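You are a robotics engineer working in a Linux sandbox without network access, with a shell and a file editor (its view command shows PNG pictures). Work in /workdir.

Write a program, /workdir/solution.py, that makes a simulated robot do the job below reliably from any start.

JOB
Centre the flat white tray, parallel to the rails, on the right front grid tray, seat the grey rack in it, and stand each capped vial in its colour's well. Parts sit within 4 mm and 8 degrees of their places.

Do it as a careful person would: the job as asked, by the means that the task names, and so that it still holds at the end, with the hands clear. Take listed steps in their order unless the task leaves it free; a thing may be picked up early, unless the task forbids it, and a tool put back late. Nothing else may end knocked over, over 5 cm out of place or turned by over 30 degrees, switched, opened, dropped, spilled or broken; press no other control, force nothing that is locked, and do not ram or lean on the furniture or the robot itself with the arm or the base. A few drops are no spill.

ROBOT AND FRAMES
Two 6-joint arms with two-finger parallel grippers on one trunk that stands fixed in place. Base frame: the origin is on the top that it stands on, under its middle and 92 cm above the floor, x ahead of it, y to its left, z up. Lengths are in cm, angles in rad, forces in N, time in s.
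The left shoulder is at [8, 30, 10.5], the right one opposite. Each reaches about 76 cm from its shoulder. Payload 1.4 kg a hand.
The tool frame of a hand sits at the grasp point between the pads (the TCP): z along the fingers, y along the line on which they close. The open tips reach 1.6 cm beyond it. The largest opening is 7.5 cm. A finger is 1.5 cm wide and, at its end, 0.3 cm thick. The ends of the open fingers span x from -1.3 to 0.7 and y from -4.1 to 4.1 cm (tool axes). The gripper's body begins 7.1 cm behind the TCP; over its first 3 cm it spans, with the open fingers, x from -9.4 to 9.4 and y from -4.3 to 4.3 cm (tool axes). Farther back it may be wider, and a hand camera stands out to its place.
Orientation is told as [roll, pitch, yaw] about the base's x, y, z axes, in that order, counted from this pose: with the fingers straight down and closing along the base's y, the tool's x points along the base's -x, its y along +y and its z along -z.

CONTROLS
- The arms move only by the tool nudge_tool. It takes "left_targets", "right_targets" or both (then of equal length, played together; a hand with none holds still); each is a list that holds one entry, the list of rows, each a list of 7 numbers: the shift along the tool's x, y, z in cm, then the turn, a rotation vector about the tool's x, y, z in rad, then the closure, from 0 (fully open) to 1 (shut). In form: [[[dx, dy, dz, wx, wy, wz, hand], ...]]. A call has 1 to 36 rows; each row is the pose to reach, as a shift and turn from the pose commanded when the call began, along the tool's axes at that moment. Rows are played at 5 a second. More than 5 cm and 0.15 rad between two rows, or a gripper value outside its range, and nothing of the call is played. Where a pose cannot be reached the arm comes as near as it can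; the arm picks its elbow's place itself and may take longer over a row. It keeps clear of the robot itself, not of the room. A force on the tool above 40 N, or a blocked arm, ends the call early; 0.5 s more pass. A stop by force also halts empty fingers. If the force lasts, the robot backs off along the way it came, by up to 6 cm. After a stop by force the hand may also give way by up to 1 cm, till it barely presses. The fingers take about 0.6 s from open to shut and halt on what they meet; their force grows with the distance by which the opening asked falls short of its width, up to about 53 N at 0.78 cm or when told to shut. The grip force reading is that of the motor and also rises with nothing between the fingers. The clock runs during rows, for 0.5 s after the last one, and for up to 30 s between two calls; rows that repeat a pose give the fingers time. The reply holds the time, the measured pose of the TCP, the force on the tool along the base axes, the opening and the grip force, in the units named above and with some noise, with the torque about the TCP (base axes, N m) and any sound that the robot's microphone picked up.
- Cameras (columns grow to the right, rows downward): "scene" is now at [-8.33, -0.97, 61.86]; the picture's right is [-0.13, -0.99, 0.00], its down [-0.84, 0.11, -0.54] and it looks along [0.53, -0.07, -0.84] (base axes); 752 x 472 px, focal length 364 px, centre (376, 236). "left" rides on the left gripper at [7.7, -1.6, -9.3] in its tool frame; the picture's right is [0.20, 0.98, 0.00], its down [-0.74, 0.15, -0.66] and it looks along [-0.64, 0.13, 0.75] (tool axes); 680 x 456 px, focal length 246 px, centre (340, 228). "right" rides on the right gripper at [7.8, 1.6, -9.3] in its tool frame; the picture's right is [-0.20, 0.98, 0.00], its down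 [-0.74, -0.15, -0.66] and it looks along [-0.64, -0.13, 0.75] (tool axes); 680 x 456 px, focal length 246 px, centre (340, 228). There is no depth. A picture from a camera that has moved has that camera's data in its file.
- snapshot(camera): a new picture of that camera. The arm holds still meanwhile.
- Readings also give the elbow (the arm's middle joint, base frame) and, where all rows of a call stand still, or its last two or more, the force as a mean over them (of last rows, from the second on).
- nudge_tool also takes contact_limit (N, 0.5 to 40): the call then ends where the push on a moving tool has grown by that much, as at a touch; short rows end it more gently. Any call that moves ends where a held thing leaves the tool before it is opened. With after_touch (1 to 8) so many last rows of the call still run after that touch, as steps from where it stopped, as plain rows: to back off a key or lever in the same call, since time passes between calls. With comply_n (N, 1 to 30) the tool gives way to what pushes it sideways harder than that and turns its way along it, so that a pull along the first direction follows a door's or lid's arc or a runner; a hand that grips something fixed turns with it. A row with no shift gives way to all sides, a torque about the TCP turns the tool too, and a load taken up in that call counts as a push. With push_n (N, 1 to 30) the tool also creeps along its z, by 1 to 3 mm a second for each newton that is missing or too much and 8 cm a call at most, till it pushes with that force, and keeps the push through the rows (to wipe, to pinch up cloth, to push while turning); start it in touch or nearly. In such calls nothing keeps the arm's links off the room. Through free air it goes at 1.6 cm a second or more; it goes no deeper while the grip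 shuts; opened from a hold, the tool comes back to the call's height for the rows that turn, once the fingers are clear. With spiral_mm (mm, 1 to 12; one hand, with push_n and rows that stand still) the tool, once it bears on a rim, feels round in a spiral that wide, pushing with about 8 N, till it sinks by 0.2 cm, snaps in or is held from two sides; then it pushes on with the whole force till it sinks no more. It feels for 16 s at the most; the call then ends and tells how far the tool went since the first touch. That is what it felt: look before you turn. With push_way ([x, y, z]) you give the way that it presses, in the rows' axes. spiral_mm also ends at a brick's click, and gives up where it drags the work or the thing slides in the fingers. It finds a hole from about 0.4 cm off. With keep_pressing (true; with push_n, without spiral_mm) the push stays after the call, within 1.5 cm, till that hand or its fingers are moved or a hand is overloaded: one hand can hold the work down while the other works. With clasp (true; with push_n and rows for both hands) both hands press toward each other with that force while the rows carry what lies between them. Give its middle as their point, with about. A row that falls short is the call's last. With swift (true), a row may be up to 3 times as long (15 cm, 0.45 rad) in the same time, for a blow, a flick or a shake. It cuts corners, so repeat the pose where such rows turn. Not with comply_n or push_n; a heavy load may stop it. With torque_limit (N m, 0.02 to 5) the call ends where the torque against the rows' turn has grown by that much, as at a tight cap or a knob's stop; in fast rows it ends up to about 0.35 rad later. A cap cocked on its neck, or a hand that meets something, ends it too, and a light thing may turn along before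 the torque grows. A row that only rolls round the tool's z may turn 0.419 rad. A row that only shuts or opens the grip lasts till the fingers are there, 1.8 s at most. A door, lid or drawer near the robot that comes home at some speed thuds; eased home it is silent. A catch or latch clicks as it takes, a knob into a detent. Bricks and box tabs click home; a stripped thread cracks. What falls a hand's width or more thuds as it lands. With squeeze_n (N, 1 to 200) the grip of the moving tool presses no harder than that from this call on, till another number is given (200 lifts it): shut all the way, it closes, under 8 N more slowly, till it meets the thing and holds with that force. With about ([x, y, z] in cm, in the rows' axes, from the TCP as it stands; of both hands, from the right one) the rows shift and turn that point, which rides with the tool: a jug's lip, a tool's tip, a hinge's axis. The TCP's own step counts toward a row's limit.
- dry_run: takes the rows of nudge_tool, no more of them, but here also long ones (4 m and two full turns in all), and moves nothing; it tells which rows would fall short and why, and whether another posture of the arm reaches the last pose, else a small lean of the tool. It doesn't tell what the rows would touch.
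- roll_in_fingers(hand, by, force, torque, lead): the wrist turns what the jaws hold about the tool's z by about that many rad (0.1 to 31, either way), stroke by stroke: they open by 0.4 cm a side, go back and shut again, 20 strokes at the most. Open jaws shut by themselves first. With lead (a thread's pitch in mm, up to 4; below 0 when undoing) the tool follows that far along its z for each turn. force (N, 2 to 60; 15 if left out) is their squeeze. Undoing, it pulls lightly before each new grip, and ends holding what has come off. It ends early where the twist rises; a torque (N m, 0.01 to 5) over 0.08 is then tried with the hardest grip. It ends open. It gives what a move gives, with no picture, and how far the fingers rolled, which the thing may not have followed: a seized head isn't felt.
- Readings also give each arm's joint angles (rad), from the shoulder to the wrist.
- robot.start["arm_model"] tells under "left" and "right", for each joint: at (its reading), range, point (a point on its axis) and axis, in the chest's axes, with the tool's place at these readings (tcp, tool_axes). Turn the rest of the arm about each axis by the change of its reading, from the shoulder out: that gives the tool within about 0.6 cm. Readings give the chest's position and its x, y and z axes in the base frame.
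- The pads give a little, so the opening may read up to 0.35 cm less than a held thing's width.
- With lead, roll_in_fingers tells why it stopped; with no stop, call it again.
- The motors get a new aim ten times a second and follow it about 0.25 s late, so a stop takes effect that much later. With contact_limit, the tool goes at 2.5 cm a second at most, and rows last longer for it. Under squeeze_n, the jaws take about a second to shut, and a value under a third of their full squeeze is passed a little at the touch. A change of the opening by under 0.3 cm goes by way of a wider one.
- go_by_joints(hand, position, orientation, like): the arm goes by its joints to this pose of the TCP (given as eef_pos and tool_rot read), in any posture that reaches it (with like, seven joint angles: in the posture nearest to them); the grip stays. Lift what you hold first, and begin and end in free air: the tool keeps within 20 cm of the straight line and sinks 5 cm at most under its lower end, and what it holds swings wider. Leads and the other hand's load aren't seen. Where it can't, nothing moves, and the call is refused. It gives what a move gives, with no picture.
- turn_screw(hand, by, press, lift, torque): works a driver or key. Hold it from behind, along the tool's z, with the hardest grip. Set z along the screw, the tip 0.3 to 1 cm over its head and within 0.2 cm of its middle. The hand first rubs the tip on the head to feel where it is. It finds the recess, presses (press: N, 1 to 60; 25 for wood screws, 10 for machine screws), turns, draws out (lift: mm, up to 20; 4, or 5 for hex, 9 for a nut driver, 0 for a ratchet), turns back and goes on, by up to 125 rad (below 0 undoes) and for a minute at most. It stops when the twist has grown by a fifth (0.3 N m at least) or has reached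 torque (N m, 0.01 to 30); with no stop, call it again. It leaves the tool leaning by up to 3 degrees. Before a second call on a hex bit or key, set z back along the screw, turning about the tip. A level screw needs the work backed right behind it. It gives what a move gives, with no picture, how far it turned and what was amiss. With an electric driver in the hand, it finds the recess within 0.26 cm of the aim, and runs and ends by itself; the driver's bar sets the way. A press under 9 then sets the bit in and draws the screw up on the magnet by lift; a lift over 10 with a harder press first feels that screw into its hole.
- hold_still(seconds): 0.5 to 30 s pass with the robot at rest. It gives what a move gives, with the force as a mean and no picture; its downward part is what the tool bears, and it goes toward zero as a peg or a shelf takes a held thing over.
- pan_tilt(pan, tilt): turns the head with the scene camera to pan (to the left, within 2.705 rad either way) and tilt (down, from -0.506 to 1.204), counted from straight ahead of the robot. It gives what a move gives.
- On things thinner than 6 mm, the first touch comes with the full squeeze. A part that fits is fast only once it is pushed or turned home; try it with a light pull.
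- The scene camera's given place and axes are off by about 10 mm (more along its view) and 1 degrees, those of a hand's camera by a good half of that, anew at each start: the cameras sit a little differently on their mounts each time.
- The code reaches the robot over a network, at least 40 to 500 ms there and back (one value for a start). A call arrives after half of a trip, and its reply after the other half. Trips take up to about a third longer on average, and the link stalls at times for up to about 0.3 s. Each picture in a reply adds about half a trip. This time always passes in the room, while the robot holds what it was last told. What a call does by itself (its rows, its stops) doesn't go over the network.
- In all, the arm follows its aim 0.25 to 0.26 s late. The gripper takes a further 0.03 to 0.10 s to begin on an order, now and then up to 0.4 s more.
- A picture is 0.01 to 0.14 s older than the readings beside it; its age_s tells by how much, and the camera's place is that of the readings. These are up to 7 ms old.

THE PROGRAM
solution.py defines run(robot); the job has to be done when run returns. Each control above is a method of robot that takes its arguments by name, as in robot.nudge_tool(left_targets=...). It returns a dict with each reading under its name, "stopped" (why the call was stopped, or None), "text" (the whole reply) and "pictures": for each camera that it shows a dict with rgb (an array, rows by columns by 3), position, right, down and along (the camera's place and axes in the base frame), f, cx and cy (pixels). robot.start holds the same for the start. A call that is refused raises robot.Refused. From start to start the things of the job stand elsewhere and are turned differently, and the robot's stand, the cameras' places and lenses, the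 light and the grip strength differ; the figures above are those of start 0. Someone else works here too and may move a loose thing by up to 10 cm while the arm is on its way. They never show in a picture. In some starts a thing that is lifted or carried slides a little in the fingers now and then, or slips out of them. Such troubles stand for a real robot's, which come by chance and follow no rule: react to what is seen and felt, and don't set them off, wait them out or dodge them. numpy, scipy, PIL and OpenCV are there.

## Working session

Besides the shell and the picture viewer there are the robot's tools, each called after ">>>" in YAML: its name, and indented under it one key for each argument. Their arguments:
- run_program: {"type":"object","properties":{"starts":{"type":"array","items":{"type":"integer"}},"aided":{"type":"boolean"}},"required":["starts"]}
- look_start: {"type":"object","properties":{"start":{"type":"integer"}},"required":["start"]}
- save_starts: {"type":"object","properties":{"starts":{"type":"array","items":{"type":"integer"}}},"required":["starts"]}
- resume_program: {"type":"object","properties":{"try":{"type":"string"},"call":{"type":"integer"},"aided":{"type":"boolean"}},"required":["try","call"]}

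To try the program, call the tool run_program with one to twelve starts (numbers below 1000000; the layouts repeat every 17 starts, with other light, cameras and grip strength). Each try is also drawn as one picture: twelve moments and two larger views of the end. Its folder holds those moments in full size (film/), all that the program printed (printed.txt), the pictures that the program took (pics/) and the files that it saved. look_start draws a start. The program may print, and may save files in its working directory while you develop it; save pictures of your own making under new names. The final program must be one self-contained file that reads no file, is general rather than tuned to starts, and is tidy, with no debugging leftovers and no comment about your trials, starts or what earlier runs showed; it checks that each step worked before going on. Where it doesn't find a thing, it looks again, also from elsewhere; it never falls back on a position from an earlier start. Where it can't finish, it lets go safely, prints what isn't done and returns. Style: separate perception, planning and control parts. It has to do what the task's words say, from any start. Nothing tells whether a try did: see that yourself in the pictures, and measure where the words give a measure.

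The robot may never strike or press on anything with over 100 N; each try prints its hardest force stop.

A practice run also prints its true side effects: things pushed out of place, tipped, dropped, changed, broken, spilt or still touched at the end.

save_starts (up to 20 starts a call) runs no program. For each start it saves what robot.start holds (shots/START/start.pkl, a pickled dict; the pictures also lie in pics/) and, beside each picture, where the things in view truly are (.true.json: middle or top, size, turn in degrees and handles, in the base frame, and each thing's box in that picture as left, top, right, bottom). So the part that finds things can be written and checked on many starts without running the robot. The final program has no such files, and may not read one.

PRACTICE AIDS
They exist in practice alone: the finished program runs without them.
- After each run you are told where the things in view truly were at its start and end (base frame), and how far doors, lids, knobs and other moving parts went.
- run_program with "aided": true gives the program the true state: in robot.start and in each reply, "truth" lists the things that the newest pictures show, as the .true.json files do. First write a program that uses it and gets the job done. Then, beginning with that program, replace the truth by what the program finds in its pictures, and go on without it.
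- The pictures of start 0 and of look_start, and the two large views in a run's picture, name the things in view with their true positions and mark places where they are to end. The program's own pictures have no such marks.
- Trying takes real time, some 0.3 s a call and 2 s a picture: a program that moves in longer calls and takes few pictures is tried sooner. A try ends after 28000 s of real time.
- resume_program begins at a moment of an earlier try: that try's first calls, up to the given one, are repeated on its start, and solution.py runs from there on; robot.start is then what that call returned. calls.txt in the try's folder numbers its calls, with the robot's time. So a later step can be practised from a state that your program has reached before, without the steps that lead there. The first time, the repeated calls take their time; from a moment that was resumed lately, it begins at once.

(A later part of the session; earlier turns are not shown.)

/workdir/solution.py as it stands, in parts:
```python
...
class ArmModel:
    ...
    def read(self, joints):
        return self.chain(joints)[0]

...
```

>>> run_program:
  starts: [200,201,202,203,204,205,206,207,208,209,210,211]

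```text
start 200: the program ran to its end; ended at 807 s after 480 calls; force stops 0; side effects: none; picture: runs/033_start200/film.png
truly, at the start (base frame, cm): flat white tray middle [41.3, -47.0, 0.9], turned -90.0 degrees; grey sample rack middle [17.9, -37.2, 1.2], turned -104.0 degrees; green-capped vial middle [10.3, 11.4, 2.6], turned -139.0 degrees; red-capped vial middle [21.3, 12.5, 2.6], turned -78.0 degrees; purple-capped vial middle [14.9, 1.3, 2.6], turned -2.0 degrees; yellow-capped vial middle [21.7, -3.4, 2.6], turned -70.0 degrees; blue-capped vial middle [10.7, -17.2, 2.6], turned -117.0 degrees; orange-capped vial middle [14.4, -5.0, 2.6], turned -77.0 degrees; lane stop peg middle [32.0, 30.5, 0.8], slid to 0.0 (shut 0.0, open 2.5); central grid tray middle [41.6, -17.6, 1.4], turned -90.0 degrees; glass vial middle [59.3, 29.6, 1.9], turned 135.0 degrees; glass vial middle [59.3, 26.3, 1.9], turned 172.0 degrees; glass vial middle [59.3, 23.1, 1.9], turned -151.0 degrees; glass vial middle [62.9, 29.6, 1.9], turned -3.0 degrees; glass vial middle [62.9, 26.3, 1.9], turned 34.0 degrees; glass vial middle [62.9, 23.1, 1.9], turned 71.0 degrees
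truly, at the end (base frame, cm): flat white tray middle [41.8, -17.5, 3.7], turned -90.0 degrees; grey sample rack middle [41.6, -17.6, 4.5], turned -89.0 degrees; green-capped vial middle [41.6, -19.7, 6.7], turned 147.0 degrees; red-capped vial middle [41.4, -6.3, 6.7], turned -77.0 degrees; purple-capped vial middle [41.7, -28.7, 6.7], turned -122.0 degrees; yellow-capped vial middle [41.6, -15.3, 6.7], turned -158.0 degrees; blue-capped vial middle [41.7, -24.2, 6.7], turned 139.0 degrees; orange-capped vial middle [41.6, -10.8, 6.7], turned -16.0 degrees; infeed switch middle [12.8, -67.5, 7.1], turned to 0.0 degrees (shut 0.0, open 60.0); main switch middle [20.2, -67.5, 7.1], turned to 60.0 degrees (shut 0.0, open 60.0); outfeed switch middle [12.8, -76.0, 7.1], turned to 0.0 degrees (shut 0.0, open 60.0); fill button middle [20.2, -76.0, 6.8], slid to -0.0 (shut 0.0, open 0.4); lane stop peg middle [32.0, 30.5, 0.8], slid to 0.0 (shut 0.0, open 2.5); rubber stopper middle [-0.6, -64.1, 0.9], turned -90.0 degrees; rubber stopper middle [0.2, -66.7, 0.9], turned -90.0 degrees; steel dish middle [-2.0, -66.0, 0.9], turned -90.0 degrees
truly, parts that move: lane stop peg slides from 0 (shut) to 25 (open) mm: 0 at the start, 0 to 0 on the way, 0 at the end; infeed switch turns from 0 (shut) to 60 (open) degrees: 0 at the start, 0 to 0 on the way, 0 at the end; main switch turns from 0 (shut) to 60 (open) degrees: 60 at the start, 60 to 60 on the way, 60 at the end; outfeed switch turns from 0 (shut) to 60 (open) degrees: 0 at the start, 0 to 0 on the way, 0 at the end; fill button slides from 0 (shut) to 4 (open) mm: -0 at the start, -0 to -0 on the way, -0 at the end

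start 201: the program ran to its end; ended at 784 s after 521 calls; force stops 0; side effects: none; picture: runs/033_start201/film.png
truly, at the start (base frame, cm): flat white tray middle [46.3, -47.0, 0.9], turned -90.0 degrees; grey sample rack middle [21.5, -35.1, 1.2], turned -105.0 degrees; green-capped vial middle [22.9, 19.6, 2.6], turned 10.0 degrees; red-capped vial middle [10.1, -4.8, 2.6], turned -91.0 degrees; purple-capped vial middle [24.7, 6.5, 2.6], turned -57.0 degrees; yellow-capped vial middle [22.6, 1.6, 2.6], turned -59.0 degrees; blue-capped vial middle [18.0, -5.5, 2.6], turned -106.0 degrees; orange-capped vial middle [26.3, -18.0, 2.6], turned -84.0 degrees; lane stop peg middle [37.0, 30.5, 0.8], slid to 0.0 (shut 0.0, open 2.5); central grid tray middle [46.6, -17.6, 1.4], turned -90.0 degrees; glass vial middle [64.3, 29.6, 1.9], turned 135.0 degrees; glass vial middle [64.3, 26.3, 1.9], turned 172.0 degrees; glass vial middle [64.3, 23.1, 1.9], turned -151.0 degrees; left grid tray middle [46.6, 4.6, 1.4], turned -90.0 degrees; glass vial middle [67.9, 29.6, 1.9], turned -3.0 degrees; glass vial middle [67.9, 26.3, 1.9], turned 34.0 degrees
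truly, at the end (base frame, cm): flat white tray middle [46.7, -17.5, 3.7], turned -89.0 degrees; grey sample rack middle [46.6, -17.6, 4.5], turned -89.0 degrees; green-capped vial middle [46.7, -19.9, 6.7], turned 42.0 degrees; red-capped vial middle [46.5, -6.3, 6.7], turned -136.0 degrees; purple-capped vial middle [46.8, -28.8, 6.7], turned -132.0 degrees; yellow-capped vial middle [46.6, -15.3, 6.7], turned -13.0 degrees; blue-capped vial middle [46.7, -24.4, 6.7], turned -45.0 degrees; orange-capped vial middle [46.5, -10.9, 6.7], turned -69.0 degrees; infeed switch middle [17.8, -67.5, 7.1], turned to 0.0 degrees (shut 0.0, open 60.0); main switch middle [25.2, -67.5, 7.1], turned to 60.0 degrees (shut 0.0, open 60.0); rubber stopper middle [4.4, -64.1, 0.9], turned -90.0 degrees; outfeed switch middle [17.8, -76.0, 7.1], turned to 0.0 degrees (shut 0.0, open 60.0); rubber stopper middle [5.2, -66.7, 0.9], turned -90.0 degrees; lane stop peg middle [37.0, 30.5, 0.8], slid to 0.0 (shut 0.0, open 2.5); steel dish middle [3.0, -66.0, 0.9], turned -90.0 degrees; rubber stopper middle [1.6, -64.1, 0.9], turned -90.0 degrees
truly, parts that move: lane stop peg slides from 0 (shut) to 25 (open) mm: 0 at the start, 0 to 0 on the way, 0 at the end; infeed switch turns from 0 (shut) to 60 (open) degrees: 0 at the start, 0 to 0 on the way, 0 at the end; main switch turns from 0 (shut) to 60 (open) degrees: 60 at the start, 60 to 60 on the way, 60 at the end; outfeed switch turns from 0 (shut) to 60 (open) degrees: 0 at the start, 0 to 0 on the way, 0 at the end

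start 202: the program ran to its end; ended at 1027 s after 674 calls; force stops 0; side effects: none; picture: runs/033_start202/film.png
truly, at the start (base frame, cm): flat white tray middle [46.3, -62.0, 0.9], turned -90.0 degrees; grey sample rack middle [18.8, -46.3, 1.2], turned -69.0 degrees; green-capped vial middle [9.9, -14.1, 2.6], turned 20.0 degrees; red-capped vial middle [19.8, -2.7, 2.6], turned -119.0 degrees; purple-capped vial middle [20.7, -8.2, 2.6], turned -117.0 degrees; yellow-capped vial middle [15.4, -20.7, 2.6], turned -78.0 degrees; blue-capped vial middle [20.7, -16.9, 2.6], turned -103.0 degrees; orange-capped vial middle [17.1, -25.9, 2.6], turned -100.0 degrees; central grid tray middle [46.6, -32.6, 1.4], turned -90.0 degrees; lane stop peg middle [37.0, 15.5, 0.8], slid to 0.0 (shut 0.0, open 2.5); left grid tray middle [46.6, -10.4, 1.4], turned -90.0 degrees; glass vial middle [64.3, 14.6, 1.9], turned 135.0 degrees; glass vial middle [64.3, 11.3, 1.9], turned 172.0 degrees; glass vial middle [67.9, 14.6, 1.9], turned -3.0 degrees; glass vial middle [64.3, 8.1, 1.9], turned -151.0 degrees; glass vial middle [67.9, 11.3, 1.9], turned 34.0 degrees
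truly, at the end (base frame, cm): flat white tray middle [46.5, -32.5, 3.7], turned -90.0 degrees; grey sample rack middle [46.5, -32.5, 4.5], turned -91.0 degrees; green-capped vial middle [46.5, -34.8, 6.7], turned 153.0 degrees; red-capped vial middle [46.6, -21.2, 6.7], turned -120.0 degrees; purple-capped vial middle [46.4, -43.7, 6.7], turned 168.0 degrees; yellow-capped vial middle [46.5, -30.2, 6.7], turned -83.0 degrees; blue-capped vial middle [46.4, -39.2, 6.7], turned 32.0 degrees; orange-capped vial middle [46.6, -25.8, 6.7], turned 95.0 degrees; lane stop peg middle [37.0, 15.5, 0.8], slid to 0.0 (shut 0.0, open 2.5); infeed switch middle [17.8, -82.5, 7.1], turned to 0.0 degrees (shut 0.0, open 60.0); main switch middle [25.2, -82.5, 7.1], turned to 60.0 degrees (shut 0.0, open 60.0); rubber stopper middle [4.4, -79.1, 0.9], turned -90.0 degrees; rubber stopper middle [1.6, -79.1, 0.9], turned -90.0 degrees; rubber stopper middle [5.2, -81.7, 0.9], turned -90.0 degrees; steel dish middle [3.0, -81.0, 0.9], turned -90.0 degrees; rubber stopper middle [0.8, -81.7, 0.9], turned -90.0 degrees
truly, parts that move: lane stop peg slides from 0 (shut) to 25 (open) mm: 0 at the start, 0 to 0 on the way, 0 at the end; infeed switch turns from 0 (shut) to 60 (open) degrees: 0 at the start, 0 to 0 on the way, 0 at the end; main switch turns from 0 (shut) to 60 (open) degrees: 60 at the start, 60 to 60 on the way, 60 at the end; outfeed switch turns from 0 (shut) to 60 (open) degrees: 0 at the start, 0 to 0 on the way, 0 at the end
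Setback: the right arm would meet the robot's own body
Setback: the right arm would meet the robot's own body

start 203: the program ran to its end; ended at 943 s after 527 calls; force stops 0; side effects: none; picture: runs/033_start203/film.png
truly, at the start (base frame, cm): flat white tray middle [46.3, -22.0, 0.9], turned -90.0 degrees; grey sample rack middle [16.3, -6.1, 1.2], turned -120.0 degrees; red-capped vial middle [23.1, 31.9, 2.6], turned -56.0 degrees; purple-capped vial middle [11.0, 17.0, 2.6], turned -78.0 degrees; yellow-capped vial middle [17.9, 22.6, 2.6], turned -60.0 degrees; blue-capped vial middle [22.9, 20.6, 2.6], turned -154.0 degrees; orange-capped vial middle [19.8, 15.3, 2.6], turned -59.0 degrees; left grid tray middle [46.6, 29.6, 1.4], turned -90.0 degrees; central grid tray middle [46.6, 7.4, 1.4], turned -90.0 degrees; lane stop peg middle [37.0, 55.5, 0.8], slid to 0.0 (shut 0.0, open 2.5); outfeed switch middle [17.8, -51.0, 7.1], turned to 0.0 degrees (shut 0.0, open 60.0); reset button middle [25.2, -59.4, 6.8], slid to -0.0 (shut 0.0, open 0.4); glass vial middle [64.3, 51.3, 1.9], turned 172.0 degrees; glass vial middle [64.3, 54.6, 1.9], turned 135.0 degrees; turntable switch middle [17.8, -59.4, 7.1], turned to 0.0 degrees (shut 0.0, open 60.0); glass vial middle [67.9, 51.3, 1.9], turned 34.0 degrees
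truly, at the end (base frame, cm): flat white tray middle [46.8, 7.3, 3.7], turned -90.0 degrees; grey sample rack middle [46.8, 7.4, 4.5], turned -90.0 degrees; green-capped vial middle [46.8, 5.2, 6.7], turned 105.0 degrees; red-capped vial middle [46.7, 18.7, 6.7], turned 4.0 degrees; purple-capped vial middle [46.8, -3.8, 6.7], turned -92.0 degrees; yellow-capped vial middle [46.8, 9.7, 6.7], turned 166.0 degrees; blue-capped vial middle [46.7, 0.6, 6.7], turned -153.0 degrees; orange-capped vial middle [46.8, 14.2, 6.7], turned -178.0 degrees; turntable switch middle [17.8, -59.4, 7.1], turned to 0.0 degrees (shut 0.0, open 60.0); light switch middle [17.8, -67.9, 7.1], turned to 60.0 degrees (shut 0.0, open 60.0); outfeed switch middle [17.8, -51.0, 7.1], turned to 0.0 degrees (shut 0.0, open 60.0); reset button middle [25.2, -59.4, 6.8], slid to -0.0 (shut 0.0, open 0.4); emergency stop button middle [25.2, -67.9, 8.8], slid to 0.0 (shut 0.0, open 0.8); glass vial middle [6.0, -64.0, 2.4], turned -28.0 degrees; glass vial middle [4.0, -58.0, 2.4], turned -65.0 degrees; glass vial middle [6.0, -52.0, 2.4], turned -102.0 degrees
truly, parts that move: lane stop peg slides from 0 (shut) to 25 (open) mm: 0 at the start, 0 to 0 on the way, 0 at the end; outfeed switch turns from 0 (shut) to 60 (open) degrees: 0 at the start, 0 to 0 on the way, 0 at the end; reset button slides from 0 (shut) to 4 (open) mm: -0 at the start, -0 to -0 on the way, -0 at the end; turntable switch turns from 0 (shut) to 60 (open) degrees: 0 at the start, 0 to 0 on the way, 0 at the end; fill button slides from 0 (shut) to 4 (open) mm: -0 at the start, -0 to -0 on the way, -0 at the end; infeed switch turns from 0 (shut) to 60 (open) degrees: 0 at the start, 0 to 0 on the way, 0 at the end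; main switch turns from 0 (shut) to 60 (open) degrees: 60 at the start, 60 to 60 on the way, 60 at the end; light switch turns from 0 (shut) to 60 (open) degrees: 60 at the start, 60 to 60 on the way, 60 at the end

start 204: the program ran to its end; ended at 995 s after 529 calls; force stops 0; side effects: none; picture: runs/033_start204/film.png
truly, at the start (base frame, cm): flat white tray middle [46.3, -37.0, 0.9], turned -90.0 degrees; grey sample rack middle [19.5, -27.0, 1.2], turned -86.0 degrees; green-capped vial middle [23.3, 28.3, 2.6], turned -56.0 degrees; red-capped vial middle [17.8, 19.5, 2.6], turned -103.0 degrees; purple-capped vial middle [19.9, 11.8, 2.6], turned -72.0 degrees; yellow-capped vial middle [25.8, 19.5, 2.6], turned -112.0 degrees; blue-capped vial middle [22.7, 4.0, 2.6], turned -70.0 degrees; orange-capped vial middle [21.3, -7.4, 2.6], turned -57.0 degrees; lane stop peg middle [37.0, 40.5, 0.8], slid to 0.0 (shut 0.0, open 2.5); left grid tray middle [46.6, 14.6, 1.4], turned -90.0 degrees; central grid tray middle [46.6, -7.6, 1.4], turned -90.0 degrees; glass vial middle [64.3, 33.1, 1.9], turned -151.0 degrees; glass vial middle [64.3, 36.3, 1.9], turned 172.0 degrees; glass vial middle [64.3, 39.6, 1.9], turned 135.0 degrees; glass vial middle [67.9, 33.1, 1.9], turned 71.0 degrees; glass vial middle [67.9, 36.3, 1.9], turned 34.0 degrees
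truly, at the end (base frame, cm): flat white tray middle [46.8, -7.6, 3.7], turned -90.0 degrees; grey sample rack middle [47.0, -7.8, 4.5], turned -90.0 degrees; green-capped vial middle [47.0, -10.0, 6.7], turned -115.0 degrees; red-capped vial middle [46.9, 3.4, 6.7], turned -86.0 degrees; purple-capped vial middle [47.0, -19.0, 6.7], turned 19.0 degrees; yellow-capped vial middle [46.9, -5.6, 6.7], turned -137.0 degrees; blue-capped vial middle [47.0, -14.5, 6.7], turned -69.0 degrees; orange-capped vial middle [46.9, -1.0, 6.7], turned 17.0 degrees; infeed switch middle [17.8, -57.5, 7.1], turned to 0.0 degrees (shut 0.0, open 60.0); outfeed switch middle [17.8, -66.0, 7.1], turned to 0.0 degrees (shut 0.0, open 60.0); main switch middle [25.2, -57.5, 7.1], turned to 60.0 degrees (shut 0.0, open 60.0); fill button middle [25.2, -66.0, 6.8], slid to -0.0 (shut 0.0, open 0.4); rubber stopper middle [5.2, -56.7, 0.9], turned -90.0 degrees; turntable switch middle [17.8, -74.4, 7.1], turned to 0.0 degrees (shut 0.0, open 60.0); glass vial middle [6.0, -67.0, 2.4], turned -102.0 degrees; rubber stopper middle [4.4, -54.1, 0.9], turned -90.0 degrees
truly, parts that move: lane stop peg slides from 0 (shut) to 25 (open) mm: 0 at the start, 0 to 0 on the way, 0 at the end; main switch turns from 0 (shut) to 60 (open) degrees: 60 at the start, 60 to 60 on the way, 60 at the end; infeed switch turns from 0 (shut) to 60 (open) degrees: 0 at the start, 0 to 0 on the way, 0 at the end; outfeed switch turns from 0 (shut) to 60 (open) degrees: 0 at the start, 0 to 0 on the way, 0 at the end; fill button slides from 0 (shut) to 4 (open) mm: -0 at the start, -0 to -0 on the way, -0 at the end; turntable switch turns from 0 (shut) to 60 (open) degrees: 0 at the start, 0 to 0 on the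 way, 0 at the end

start 205: the program ran to its end; ended at 818 s after 480 calls; force stops 0; side effects: none; picture: runs/033_start205/film.png
truly, at the start (base frame, cm): flat white tray middle [41.3, -52.0, 0.9], turned -90.0 degrees; grey sample rack middle [20.1, -45.3, 1.2], turned -95.0 degrees; green-capped vial middle [18.2, 10.2, 2.6], turned -67.0 degrees; red-capped vial middle [22.1, 2.3, 2.6], turned -93.0 degrees; purple-capped vial middle [18.8, -3.0, 2.6], turned -55.0 degrees; yellow-capped vial middle [14.5, -8.0, 2.6], turned -104.0 degrees; blue-capped vial middle [19.3, -20.5, 2.6], turned -104.0 degrees; orange-capped vial middle [20.4, -14.0, 2.6], turned 133.0 degrees; central grid tray middle [41.6, -22.6, 1.4], turned -90.0 degrees; lane stop peg middle [32.0, 25.5, 0.8], slid to 0.0 (shut 0.0, open 2.5); glass vial middle [59.3, 24.6, 1.9], turned 135.0 degrees; glass vial middle [59.3, 21.3, 1.9], turned 172.0 degrees; glass vial middle [59.3, 18.1, 1.9], turned -151.0 degrees; glass vial middle [62.9, 24.6, 1.9], turned -3.0 degrees; glass vial middle [62.9, 21.3, 1.9], turned 34.0 degrees; glass vial middle [62.9, 18.1, 1.9], turned 71.0 degrees
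truly, at the end (base frame, cm): flat white tray middle [41.8, -22.5, 3.7], turned -90.0 degrees; grey sample rack middle [41.6, -22.5, 4.5], turned -90.0 degrees; green-capped vial middle [41.6, -24.7, 6.7], turned -157.0 degrees; red-capped vial middle [41.5, -11.3, 6.7], turned -93.0 degrees; purple-capped vial middle [41.6, -33.7, 6.7], turned -165.0 degrees; yellow-capped vial middle [41.5, -20.2, 6.7], turned 136.0 degrees; blue-capped vial middle [41.6, -29.2, 6.7], turned 76.0 degrees; orange-capped vial middle [41.5, -15.8, 6.7], turned 59.0 degrees; infeed switch middle [12.8, -72.5, 7.1], turned to 0.0 degrees (shut 0.0, open 60.0); main switch middle [20.2, -72.5, 7.1], turned to 60.0 degrees (shut 0.0, open 60.0); lane stop peg middle [32.0, 25.5, 0.8], slid to 0.0 (shut 0.0, open 2.5); outfeed switch middle [12.8, -81.0, 7.1], turned to 0.0 degrees (shut 0.0, open 60.0); rubber stopper middle [-0.6, -69.1, 0.9], turned -90.0 degrees; fill button middle [20.2, -81.0, 6.8], slid to -0.0 (shut 0.0, open 0.4); rubber stopper middle [0.2, -71.7, 0.9], turned -90.0 degrees; rubber stopper middle [-3.4, -69.1, 0.9], turned -90.0 degrees
truly, parts that move: lane stop peg slides from 0 (shut) to 25 (open) mm: 0 at the start, 0 to 0 on the way, 0 at the end; infeed switch turns from 0 (shut) to 60 (open) degrees: 0 at the start, 0 to 0 on the way, 0 at the end; main switch turns from 0 (shut) to 60 (open) degrees: 60 at the start, 60 to 60 on the way, 60 at the end; outfeed switch turns from 0 (shut) to 60 (open) degrees: 0 at the start, 0 to 0 on the way, 0 at the end; fill button slides from 0 (shut) to 4 (open) mm: -0 at the start, -0 to -0 on the way, -0 at the end

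start 206: the program ran to its end; ended at 898 s after 554 calls; force stops 0; side effects: none; picture: runs/033_start206/film.png
truly, at the start (base frame, cm): flat white tray middle [46.3, -37.0, 0.9], turned -90.0 degrees; grey sample rack middle [21.0, -21.2, 1.2], turned -73.0 degrees; green-capped vial middle [9.7, 9.7, 2.6], turned -121.0 degrees; red-capped vial middle [25.6, 6.6, 2.6], turned 57.0 degrees; purple-capped vial middle [19.0, 12.8, 2.6], turned -117.0 degrees; yellow-capped vial middle [13.7, 0.9, 2.6], turned -125.0 degrees; blue-capped vial middle [26.1, -2.0, 2.6], turned -105.0 degrees; orange-capped vial middle [19.7, -0.6, 2.6], turned -61.0 degrees; lane stop peg middle [37.0, 40.5, 0.8], slid to 0.0 (shut 0.0, open 2.5); left grid tray middle [46.6, 14.6, 1.4], turned -90.0 degrees; central grid tray middle [46.6, -7.6, 1.4], turned -90.0 degrees; glass vial middle [64.3, 33.1, 1.9], turned -151.0 degrees; glass vial middle [64.3, 36.3, 1.9], turned 172.0 degrees; glass vial middle [64.3, 39.6, 1.9], turned 135.0 degrees; glass vial middle [67.9, 33.1, 1.9], turned 71.0 degrees; glass vial middle [67.9, 36.3, 1.9], turned 34.0 degrees
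truly, at the end (base frame, cm): flat white tray middle [46.5, -7.6, 3.7], turned -90.0 degrees; grey sample rack middle [46.4, -7.5, 4.5], turned -90.0 degrees; green-capped vial middle [46.4, -9.8, 6.7], turned -151.0 degrees; red-capped vial middle [46.3, 3.8, 6.7], turned 27.0 degrees; purple-capped vial middle [46.4, -18.8, 6.7], turned -56.0 degrees; yellow-capped vial middle [46.3, -5.3, 6.7], turned -126.0 degrees; blue-capped vial middle [46.3, -14.3, 6.7], turned -29.0 degrees; orange-capped vial middle [46.4, -0.8, 6.7], turned -61.0 degrees; outfeed switch middle [17.8, -66.0, 7.1], turned to 0.0 degrees (shut 0.0, open 60.0); infeed switch middle [17.8, -57.5, 7.1], turned to 0.0 degrees (shut 0.0, open 60.0); turntable switch middle [17.8, -74.4, 7.1], turned to 0.0 degrees (shut 0.0, open 60.0); main switch middle [25.2, -57.5, 7.1], turned to 60.0 degrees (shut 0.0, open 60.0); fill button middle [25.2, -66.0, 6.8], slid to -0.0 (shut 0.0, open 0.4); glass vial middle [6.0, -67.0, 2.4], turned -102.0 degrees; rubber stopper middle [5.2, -56.7, 0.9], turned -90.0 degrees; rubber stopper middle [3.0, -58.3, 0.9], turned -90.0 degrees
truly, parts that move: lane stop peg slides from 0 (shut) to 25 (open) mm: 0 at the start, 0 to 0 on the way, 0 at the end; main switch turns from 0 (shut) to 60 (open) degrees: 60 at the start, 60 to 60 on the way, 60 at the end; outfeed switch turns from 0 (shut) to 60 (open) degrees: 0 at the start, 0 to 0 on the way, 0 at the end; infeed switch turns from 0 (shut) to 60 (open) degrees: 0 at the start, 0 to 0 on the way, 0 at the end; turntable switch turns from 0 (shut) to 60 (open) degrees: 0 at the start, 0 to 0 on the way, 0 at the end; fill button slides from 0 (shut) to 4 (open) mm: -0 at the start, -0 to -0 on the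 way, -0 at the end
Setback: no hand can take it from where it is

start 207: the program ran to its end; ended at 810 s after 545 calls; force stops 0; side effects: none; picture: runs/033_start207/film.png
truly, at the start (base frame, cm): flat white tray middle [46.3, -32.0, 0.9], turned -90.0 degrees; grey sample rack middle [19.0, -17.3, 1.2], turned -76.0 degrees; green-capped vial middle [22.5, 27.1, 2.6], turned -150.0 degrees; red-capped vial middle [27.3, 20.5, 2.6], turned -89.0 degrees; purple-capped vial middle [14.4, 5.9, 2.6], turned -65.0 degrees; yellow-capped vial middle [13.1, 0.9, 2.6], turned -61.0 degrees; blue-capped vial middle [26.0, 11.6, 2.6], turned -86.0 degrees; orange-capped vial middle [23.3, 0.8, 2.6], turned -91.0 degrees; left grid tray middle [46.6, 19.6, 1.4], turned -90.0 degrees; lane stop peg middle [37.0, 45.5, 0.8], slid to 0.0 (shut 0.0, open 2.5); main switch middle [25.2, -52.5, 7.1], turned to 60.0 degrees (shut 0.0, open 60.0); glass vial middle [64.3, 38.1, 1.9], turned -151.0 degrees; glass vial middle [64.3, 41.3, 1.9], turned 172.0 degrees; central grid tray middle [46.6, -2.6, 1.4], turned -90.0 degrees; glass vial middle [67.9, 38.1, 1.9], turned 71.0 degrees; glass vial middle [67.9, 41.3, 1.9], turned 34.0 degrees
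truly, at the end (base frame, cm): flat white tray middle [46.6, -2.5, 3.7], turned -90.0 degrees; grey sample rack middle [46.8, -2.5, 4.5], turned -90.0 degrees; green-capped vial middle [46.8, -4.7, 6.7], turned -150.0 degrees; red-capped vial middle [46.8, 8.9, 6.7], turned 166.0 degrees; purple-capped vial middle [46.8, -13.7, 6.7], turned -50.0 degrees; yellow-capped vial middle [46.8, -0.2, 6.7], turned -61.0 degrees; blue-capped vial middle [46.7, -9.3, 6.7], turned -10.0 degrees; orange-capped vial middle [46.8, 4.3, 6.7], turned 149.0 degrees; outfeed switch middle [17.8, -61.0, 7.1], turned to 0.0 degrees (shut 0.0, open 60.0); infeed switch middle [17.8, -52.5, 7.1], turned to 0.0 degrees (shut 0.0, open 60.0); turntable switch middle [17.8, -69.4, 7.1], turned to 0.0 degrees (shut 0.0, open 60.0); fill button middle [25.2, -61.0, 6.8], slid to -0.0 (shut 0.0, open 0.4); main switch middle [25.2, -52.5, 7.1], turned to 60.0 degrees (shut 0.0, open 60.0); glass vial middle [6.0, -62.0, 2.4], turned -102.0 degrees; reset button middle [25.2, -69.4, 6.8], slid to -0.0 (shut 0.0, open 0.4); glass vial middle [4.0, -68.0, 2.4], turned -65.0 degrees
truly, parts that move: lane stop peg slides from 0 (shut) to 25 (open) mm: 0 at the start, 0 to 0 on the way, 0 at the end; main switch turns from 0 (shut) to 60 (open) degrees: 60 at the start, 60 to 60 on the way, 60 at the end; infeed switch turns from 0 (shut) to 60 (open) degrees: 0 at the start, 0 to 0 on the way, 0 at the end; fill button slides from 0 (shut) to 4 (open) mm: -0 at the start, -0 to -0 on the way, -0 at the end; outfeed switch turns from 0 (shut) to 60 (open) degrees: 0 at the start, 0 to 0 on the way, 0 at the end; turntable switch turns from 0 (shut) to 60 (open) degrees: 0 at the start, 0 to 0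 on the way, 0 at the end; reset button slides from 0 (shut) to 4 (open) mm: -0 at the start, -0 to -0 on the way, -0 at the end; light switch turns from 0 (shut) to 60 (open) degrees: 60 at the start, 60 to 60 on the way, 60 at the end

start 208: the program ran to its end; ended at 832 s after 470 calls; force stops 0; side effects: none; picture: runs/033_start208/film.png
truly, at the start (base frame, cm): flat white tray middle [46.3, -32.0, 0.9], turned -90.0 degrees; grey sample rack middle [21.9, -24.0, 1.2], turned -87.0 degrees; green-capped vial middle [13.6, 17.7, 2.6], turned 117.0 degrees; red-capped vial middle [21.3, 27.3, 2.6], turned -74.0 degrees; purple-capped vial middle [25.2, 19.2, 2.6], turned -129.0 degrees; yellow-capped vial middle [16.3, 3.2, 2.6], turned 160.0 degrees; blue-capped vial middle [15.1, -5.0, 2.6], turned -89.0 degrees; orange-capped vial middle [25.6, 2.2, 2.6], turned -136.0 degrees; left grid tray middle [46.6, 19.6, 1.4], turned -90.0 degrees; lane stop peg middle [37.0, 45.5, 0.8], slid to 0.0 (shut 0.0, open 2.5); main switch middle [25.2, -52.5, 7.1], turned to 60.0 degrees (shut 0.0, open 60.0); glass vial middle [64.3, 38.1, 1.9], turned -151.0 degrees; glass vial middle [64.3, 41.3, 1.9], turned 172.0 degrees; central grid tray middle [46.6, -2.6, 1.4], turned -90.0 degrees; glass vial middle [67.9, 38.1, 1.9], turned 71.0 degrees; infeed switch middle [17.8, -52.5, 7.1], turned to 0.0 degrees (shut 0.0, open 60.0)
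truly, at the end (base frame, cm): flat white tray middle [46.5, -2.5, 3.7], turned -90.0 degrees; grey sample rack middle [46.6, -2.4, 4.5], turned -89.0 degrees; green-capped vial middle [46.6, -4.7, 6.7], turned 162.0 degrees; red-capped vial middle [46.5, 8.9, 6.7], turned -29.0 degrees; purple-capped vial middle [46.7, -13.7, 6.7], turned -113.0 degrees; yellow-capped vial middle [46.7, -0.2, 6.7], turned 175.0 degrees; blue-capped vial middle [46.6, -9.2, 6.7], turned -43.0 degrees; orange-capped vial middle [46.6, 4.4, 6.7], turned -90.0 degrees; outfeed switch middle [17.8, -61.0, 7.1], turned to 0.0 degrees (shut 0.0, open 60.0); infeed switch middle [17.8, -52.5, 7.1], turned to 0.0 degrees (shut 0.0, open 60.0); turntable switch middle [17.8, -69.4, 7.1], turned to 0.0 degrees (shut 0.0, open 60.0); fill button middle [25.2, -61.0, 6.8], slid to -0.0 (shut 0.0, open 0.4); main switch middle [25.2, -52.5, 7.1], turned to 60.0 degrees (shut 0.0, open 60.0); reset button middle [25.2, -69.4, 6.8], slid to -0.0 (shut 0.0, open 0.4); glass vial middle [6.0, -62.0, 2.4], turned -102.0 degrees; glass vial middle [4.0, -68.0, 2.4], turned -65.0 degrees
truly, parts that move: lane stop peg slides from 0 (shut) to 25 (open) mm: 0 at the start, 0 to 0 on the way, 0 at the end; main switch turns from 0 (shut) to 60 (open) degrees: 60 at the start, 60 to 60 on the way, 60 at the end; infeed switch turns from 0 (shut) to 60 (open) degrees: 0 at the start, 0 to 0 on the way, 0 at the end; fill button slides from 0 (shut) to 4 (open) mm: -0 at the start, -0 to -0 on the way, -0 at the end; outfeed switch turns from 0 (shut) to 60 (open) degrees: 0 at the start, 0 to 0 on the way, 0 at the end; reset button slides from 0 (shut) to 4 (open) mm: -0 at the start, -0 to -0 on the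 way, -0 at the end; turntable switch turns from 0 (shut) to 60 (open) degrees: 0 at the start, 0 to 0 on the way, 0 at the end; light switch turns from 0 (shut) to 60 (open) degrees: 60 at the start, 60 to 60 on the way, 60 at the end

start 209: the program ran to its end; ended at 750 s after 503 calls; force stops 0; side effects: none; picture: runs/033_start209/film.png
truly, at the start (base frame, cm): flat white tray middle [46.3, -42.0, 0.9], turned -90.0 degrees; grey sample rack middle [15.5, -21.1, 1.2], turned -90.0 degrees; green-capped vial middle [13.6, 12.9, 2.6], turned -116.0 degrees; red-capped vial middle [13.2, 1.9, 2.6], turned -21.0 degrees; purple-capped vial middle [21.0, 10.5, 2.6], turned -96.0 degrees; yellow-capped vial middle [20.7, 2.3, 2.6], turned 1.0 degrees; blue-capped vial middle [21.8, -4.7, 2.6], turned -77.0 degrees; orange-capped vial middle [25.6, -13.8, 2.6], turned -89.0 degrees; lane stop peg middle [37.0, 35.5, 0.8], slid to 0.0 (shut 0.0, open 2.5); central grid tray middle [46.6, -12.6, 1.4], turned -90.0 degrees; left grid tray middle [46.6, 9.6, 1.4], turned -90.0 degrees; glass vial middle [64.3, 28.1, 1.9], turned -151.0 degrees; glass vial middle [64.3, 31.3, 1.9], turned 172.0 degrees; glass vial middle [64.3, 34.6, 1.9], turned 135.0 degrees; glass vial middle [67.9, 28.1, 1.9], turned 71.0 degrees; glass vial middle [67.9, 31.3, 1.9], turned 34.0 degrees
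truly, at the end (base frame, cm): flat white tray middle [46.6, -12.6, 3.7], turned -90.0 degrees; grey sample rack middle [46.6, -12.7, 4.5], turned -89.0 degrees; green-capped vial middle [46.6, -15.0, 6.7], turned -116.0 degrees; red-capped vial middle [46.4, -1.4, 6.7], turned -50.0 degrees; purple-capped vial middle [46.7, -24.0, 6.7], turned -36.0 degrees; yellow-capped vial middle [46.5, -10.5, 6.7], turned 77.0 degrees; blue-capped vial middle [46.7, -19.5, 6.7], turned 2.0 degrees; orange-capped vial middle [46.4, -6.0, 6.7], turned -102.0 degrees; infeed switch middle [17.8, -62.5, 7.1], turned to 0.0 degrees (shut 0.0, open 60.0); outfeed switch middle [17.8, -71.0, 7.1], turned to 0.0 degrees (shut 0.0, open 60.0); main switch middle [25.2, -62.5, 7.1], turned to 60.0 degrees (shut 0.0, open 60.0); rubber stopper middle [5.2, -61.7, 0.9], turned -90.0 degrees; rubber stopper middle [4.4, -59.1, 0.9], turned -90.0 degrees; rubber stopper middle [3.0, -63.3, 0.9], turned -90.0 degrees; steel dish middle [3.0, -61.0, 0.9], turned -90.0 degrees; glass vial middle [6.0, -72.0, 2.4], turned -102.0 degrees
truly, parts that move: lane stop peg slides from 0 (shut) to 25 (open) mm: 0 at the start, 0 to 0 on the way, 0 at the end; infeed switch turns from 0 (shut) to 60 (open) degrees: 0 at the start, 0 to 0 on the way, 0 at the end; outfeed switch turns from 0 (shut) to 60 (open) degrees: 0 at the start, 0 to 0 on the way, 0 at the end; main switch turns from 0 (shut) to 60 (open) degrees: 60 at the start, 60 to 60 on the way, 60 at the end

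start 210: the program ran to its end; ended at 911 s after 484 calls; force stops 0; side effects: none; picture: runs/033_start210/film.png
truly, at the start (base frame, cm): flat white tray middle [46.3, -62.0, 0.9], turned -90.0 degrees; grey sample rack middle [17.7, -47.5, 1.2], turned -73.0 degrees; green-capped vial middle [12.3, -12.2, 2.6], turned 36.0 degrees; red-capped vial middle [26.7, -9.3, 2.6], turned -112.0 degrees; purple-capped vial middle [24.2, -15.1, 2.6], turned -61.0 degrees; yellow-capped vial middle [14.0, -24.9, 2.6], turned -178.0 degrees; blue-capped vial middle [24.5, -20.9, 2.6], turned -94.0 degrees; orange-capped vial middle [18.9, -23.9, 2.6], turned -83.0 degrees; central grid tray middle [46.6, -32.6, 1.4], turned -90.0 degrees; lane stop peg middle [37.0, 15.5, 0.8], slid to 0.0 (shut 0.0, open 2.5); left grid tray middle [46.6, -10.4, 1.4], turned -90.0 degrees; glass vial middle [64.3, 14.6, 1.9], turned 135.0 degrees; glass vial middle [64.3, 11.3, 1.9], turned 172.0 degrees; glass vial middle [67.9, 14.6, 1.9], turned -3.0 degrees; glass vial middle [64.3, 8.1, 1.9], turned -151.0 degrees; glass vial middle [67.9, 11.3, 1.9], turned 34.0 degrees
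truly, at the end (base frame, cm): flat white tray middle [46.7, -32.7, 3.7], turned -90.0 degrees; grey sample rack middle [46.5, -32.7, 4.5], turned -90.0 degrees; green-capped vial middle [46.4, -34.9, 6.7], turned -144.0 degrees; red-capped vial middle [46.6, -21.4, 6.7], turned -98.0 degrees; purple-capped vial middle [46.4, -43.9, 6.7], turned -137.0 degrees; yellow-capped vial middle [46.5, -30.5, 6.7], turned -166.0 degrees; blue-capped vial middle [46.5, -39.5, 6.7], turned -155.0 degrees; orange-capped vial middle [46.7, -26.0, 6.7], turned -129.0 degrees; lane stop peg middle [37.0, 15.5, 0.8], slid to 0.0 (shut 0.0, open 2.5); infeed switch middle [17.8, -82.5, 7.1], turned to 0.0 degrees (shut 0.0, open 60.0); rubber stopper middle [4.4, -79.1, 0.9], turned -90.0 degrees; main switch middle [25.2, -82.5, 7.1], turned to 60.0 degrees (shut 0.0, open 60.0); rubber stopper middle [1.6, -79.1, 0.9], turned -90.0 degrees; rubber stopper middle [5.2, -81.7, 0.9], turned -90.0 degrees; steel dish middle [3.0, -81.0, 0.9], turned -90.0 degrees; rubber stopper middle [0.8, -81.7, 0.9], turned -90.0 degrees
truly, parts that move: lane stop peg slides from 0 (shut) to 25 (open) mm: 0 at the start, 0 to 0 on the way, 0 at the end; infeed switch turns from 0 (shut) to 60 (open) degrees: 0 at the start, 0 to 0 on the way, 0 at the end; main switch turns from 0 (shut) to 60 (open) degrees: 60 at the start, 60 to 60 on the way, 60 at the end; outfeed switch turns from 0 (shut) to 60 (open) degrees: 0 at the start, 0 to 0 on the way, 0 at the end

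start 211: the program ran to its end; ended at 962 s after 563 calls; force stops 0; side effects: none; picture: runs/033_start211/film.png
truly, at the start (base frame, cm): flat white tray middle [46.3, -37.0, 0.9], turned -90.0 degrees; grey sample rack middle [23.6, -30.8, 1.2], turned -101.0 degrees; green-capped vial middle [13.4, 21.4, 2.6], turned -71.0 degrees; red-capped vial middle [16.2, 7.0, 2.6], turned 176.0 degrees; purple-capped vial middle [19.0, 14.5, 2.6], turned -102.0 degrees; yellow-capped vial middle [15.6, 2.2, 2.6], turned -93.0 degrees; blue-capped vial middle [25.5, -7.6, 2.6], turned -112.0 degrees; orange-capped vial middle [23.4, 6.0, 2.6], turned -1.0 degrees; lane stop peg middle [37.0, 40.5, 0.8], slid to 0.0 (shut 0.0, open 2.5); left grid tray middle [46.6, 14.6, 1.4], turned -90.0 degrees; central grid tray middle [46.6, -7.6, 1.4], turned -90.0 degrees; glass vial middle [64.3, 33.1, 1.9], turned -151.0 degrees; glass vial middle [64.3, 36.3, 1.9], turned 172.0 degrees; glass vial middle [64.3, 39.6, 1.9], turned 135.0 degrees; glass vial middle [67.9, 33.1, 1.9], turned 71.0 degrees; glass vial middle [67.9, 36.3, 1.9], turned 34.0 degrees
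truly, at the end (base frame, cm): flat white tray middle [46.6, -7.6, 3.7], turned -90.0 degrees; grey sample rack middle [46.8, -7.6, 4.5], turned -90.0 degrees; green-capped vial middle [46.8, -9.8, 6.7], turned -114.0 degrees; red-capped vial middle [46.8, 3.7, 6.7], turned -95.0 degrees; purple-capped vial middle [46.8, -18.8, 6.7], turned -42.0 degrees; yellow-capped vial middle [46.8, -5.4, 6.7], turned -64.0 degrees; blue-capped vial middle [46.8, -14.3, 6.7], turned -97.0 degrees; orange-capped vial middle [46.8, -0.9, 6.7], turned 59.0 degrees; infeed switch middle [17.8, -57.5, 7.1], turned to 0.0 degrees (shut 0.0, open 60.0); outfeed switch middle [17.8, -66.0, 7.1], turned to 0.0 degrees (shut 0.0, open 60.0); main switch middle [25.2, -57.5, 7.1], turned to 60.0 degrees (shut 0.0, open 60.0); fill button middle [25.2, -66.0, 6.8], slid to -0.0 (shut 0.0, open 0.4); turntable switch middle [17.8, -74.4, 7.1], turned to 0.0 degrees (shut 0.0, open 60.0); rubber stopper middle [5.2, -56.7, 0.9], turned -90.0 degrees; glass vial middle [6.0, -67.0, 2.4], turned -102.0 degrees; rubber stopper middle [4.4, -54.1, 0.9], turned -90.0 degrees
truly, parts that move: lane stop peg slides from 0 (shut) to 25 (open) mm: 0 at the start, 0 to 0 on the way, 0 at the end; main switch turns from 0 (shut) to 60 (open) degrees: 60 at the start, 60 to 60 on the way, 60 at the end; infeed switch turns from 0 (shut) to 60 (open) degrees: 0 at the start, 0 to 0 on the way, 0 at the end; outfeed switch turns from 0 (shut) to 60 (open) degrees: 0 at the start, 0 to 0 on the way, 0 at the end; fill button slides from 0 (shut) to 4 (open) mm: -0 at the start, -0 to -0 on the way, -0 at the end; turntable switch turns from 0 (shut) to 60 (open) degrees: 0 at the start, 0 to 0 on the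 way, 0 at the end
Setback: the right arm would meet the robot's own body
```

```bash
cd /workdir && ls -la solution.py && wc -l solution.py && python -c "import ast;ast.parse(open('solution.py').read());print('parses')" && ls -la --time-style=full-iso runs | tail -15 && ls runs/033_start204 && grep -nE "open\(|imwrite|\.save\(|pickle|truth|TODO|debug" solution.py
```

```text
-rw-r--r-- 1 agent agent 94560 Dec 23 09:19 solution.py
1951 solution.py
parses
drwxr-xr-x   4 agent agent 4096 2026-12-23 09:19:26.281382669 +0000 032_start147
drwxr-xr-x   4 agent agent 4096 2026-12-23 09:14:13.813369490 +0000 032_start164
drwxr-xr-x   4 agent agent 4096 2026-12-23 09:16:08.809374340 +0000 032_start181
drwxr-xr-x   4 agent agent 4096 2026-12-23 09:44:27.405445984 +0000 033_start200
drwxr-xr-x   4 agent agent 4096 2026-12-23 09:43:18.067288284 +0000 033_start201
drwxr-xr-x   4 agent agent 4096 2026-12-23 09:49:08.761457851 +0000 033_start202
drwxr-xr-x   4 agent agent 4096 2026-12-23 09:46:26.113450991 +0000 033_start203
drwxr-xr-x   4 agent agent 4096 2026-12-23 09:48:19.481455773 +0000 033_start204
drwxr-xr-x   4 agent agent 4096 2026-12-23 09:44:41.725446588 +0000 033_start205
drwxr-xr-x   4 agent agent 4096 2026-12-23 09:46:35.561451390 +0000 033_start206
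drwxr-xr-x   4 agent agent 4096 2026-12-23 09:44:10.285445262 +0000 033_start207
drwxr-xr-x   4 agent agent 4096 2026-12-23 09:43:46.153444244 +0000 033_start208
drwxr-xr-x   4 agent agent 4096 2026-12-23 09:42:55.761442119 +0000 033_start209
drwxr-xr-x   4 agent agent 4096 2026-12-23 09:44:51.541741373 +0000 033_start210
drwxr-xr-x   4 agent agent 4096 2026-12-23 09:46:19.665450719 +0000 033_start211
calls.txt
film
film.png
pics
printed.txt
solution.py
```

View /workdir/runs/033_start204/film.png

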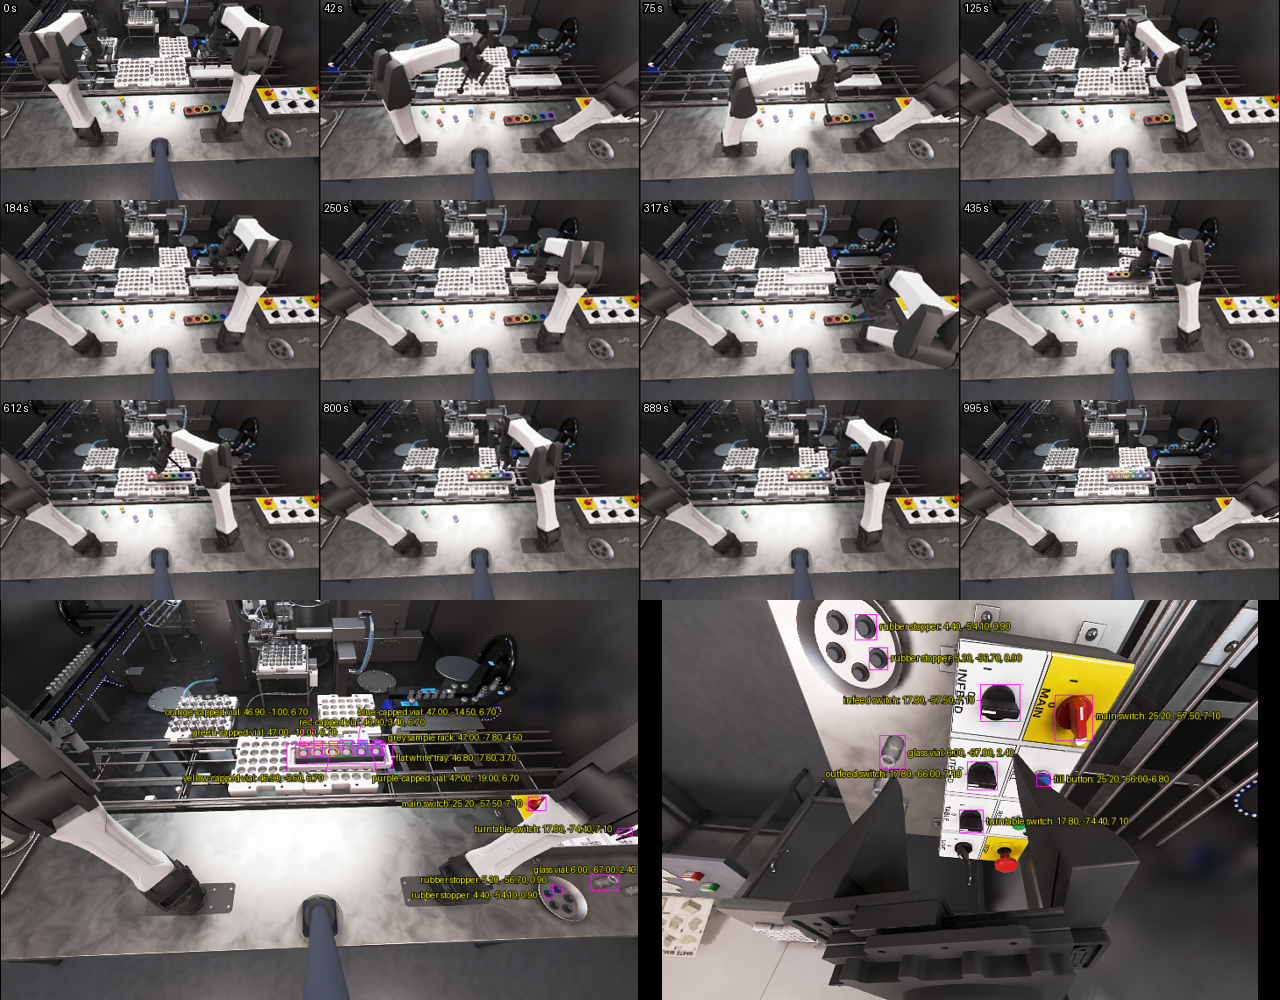

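```bash
cd /workdir && cmp solution.py runs/033_start204/solution.py && echo identical; for d in runs/033_*; do echo "== $d"; cut -c1-200 $d/printed.txt | head -20; done
```

```text
identical
== runs/033_start200
== runs/033_start201
== runs/033_start202
Setback: the right arm would meet the robot's own body
Setback: the right arm would meet the robot's own body
== runs/033_start203
== runs/033_start204
== runs/033_start205
== runs/033_start206
Setback: no hand can take it from where it is
== runs/033_start207
== runs/033_start208
== runs/033_start209
== runs/033_start210
== runs/033_start211
Setback: the right arm would meet the robot's own body
```

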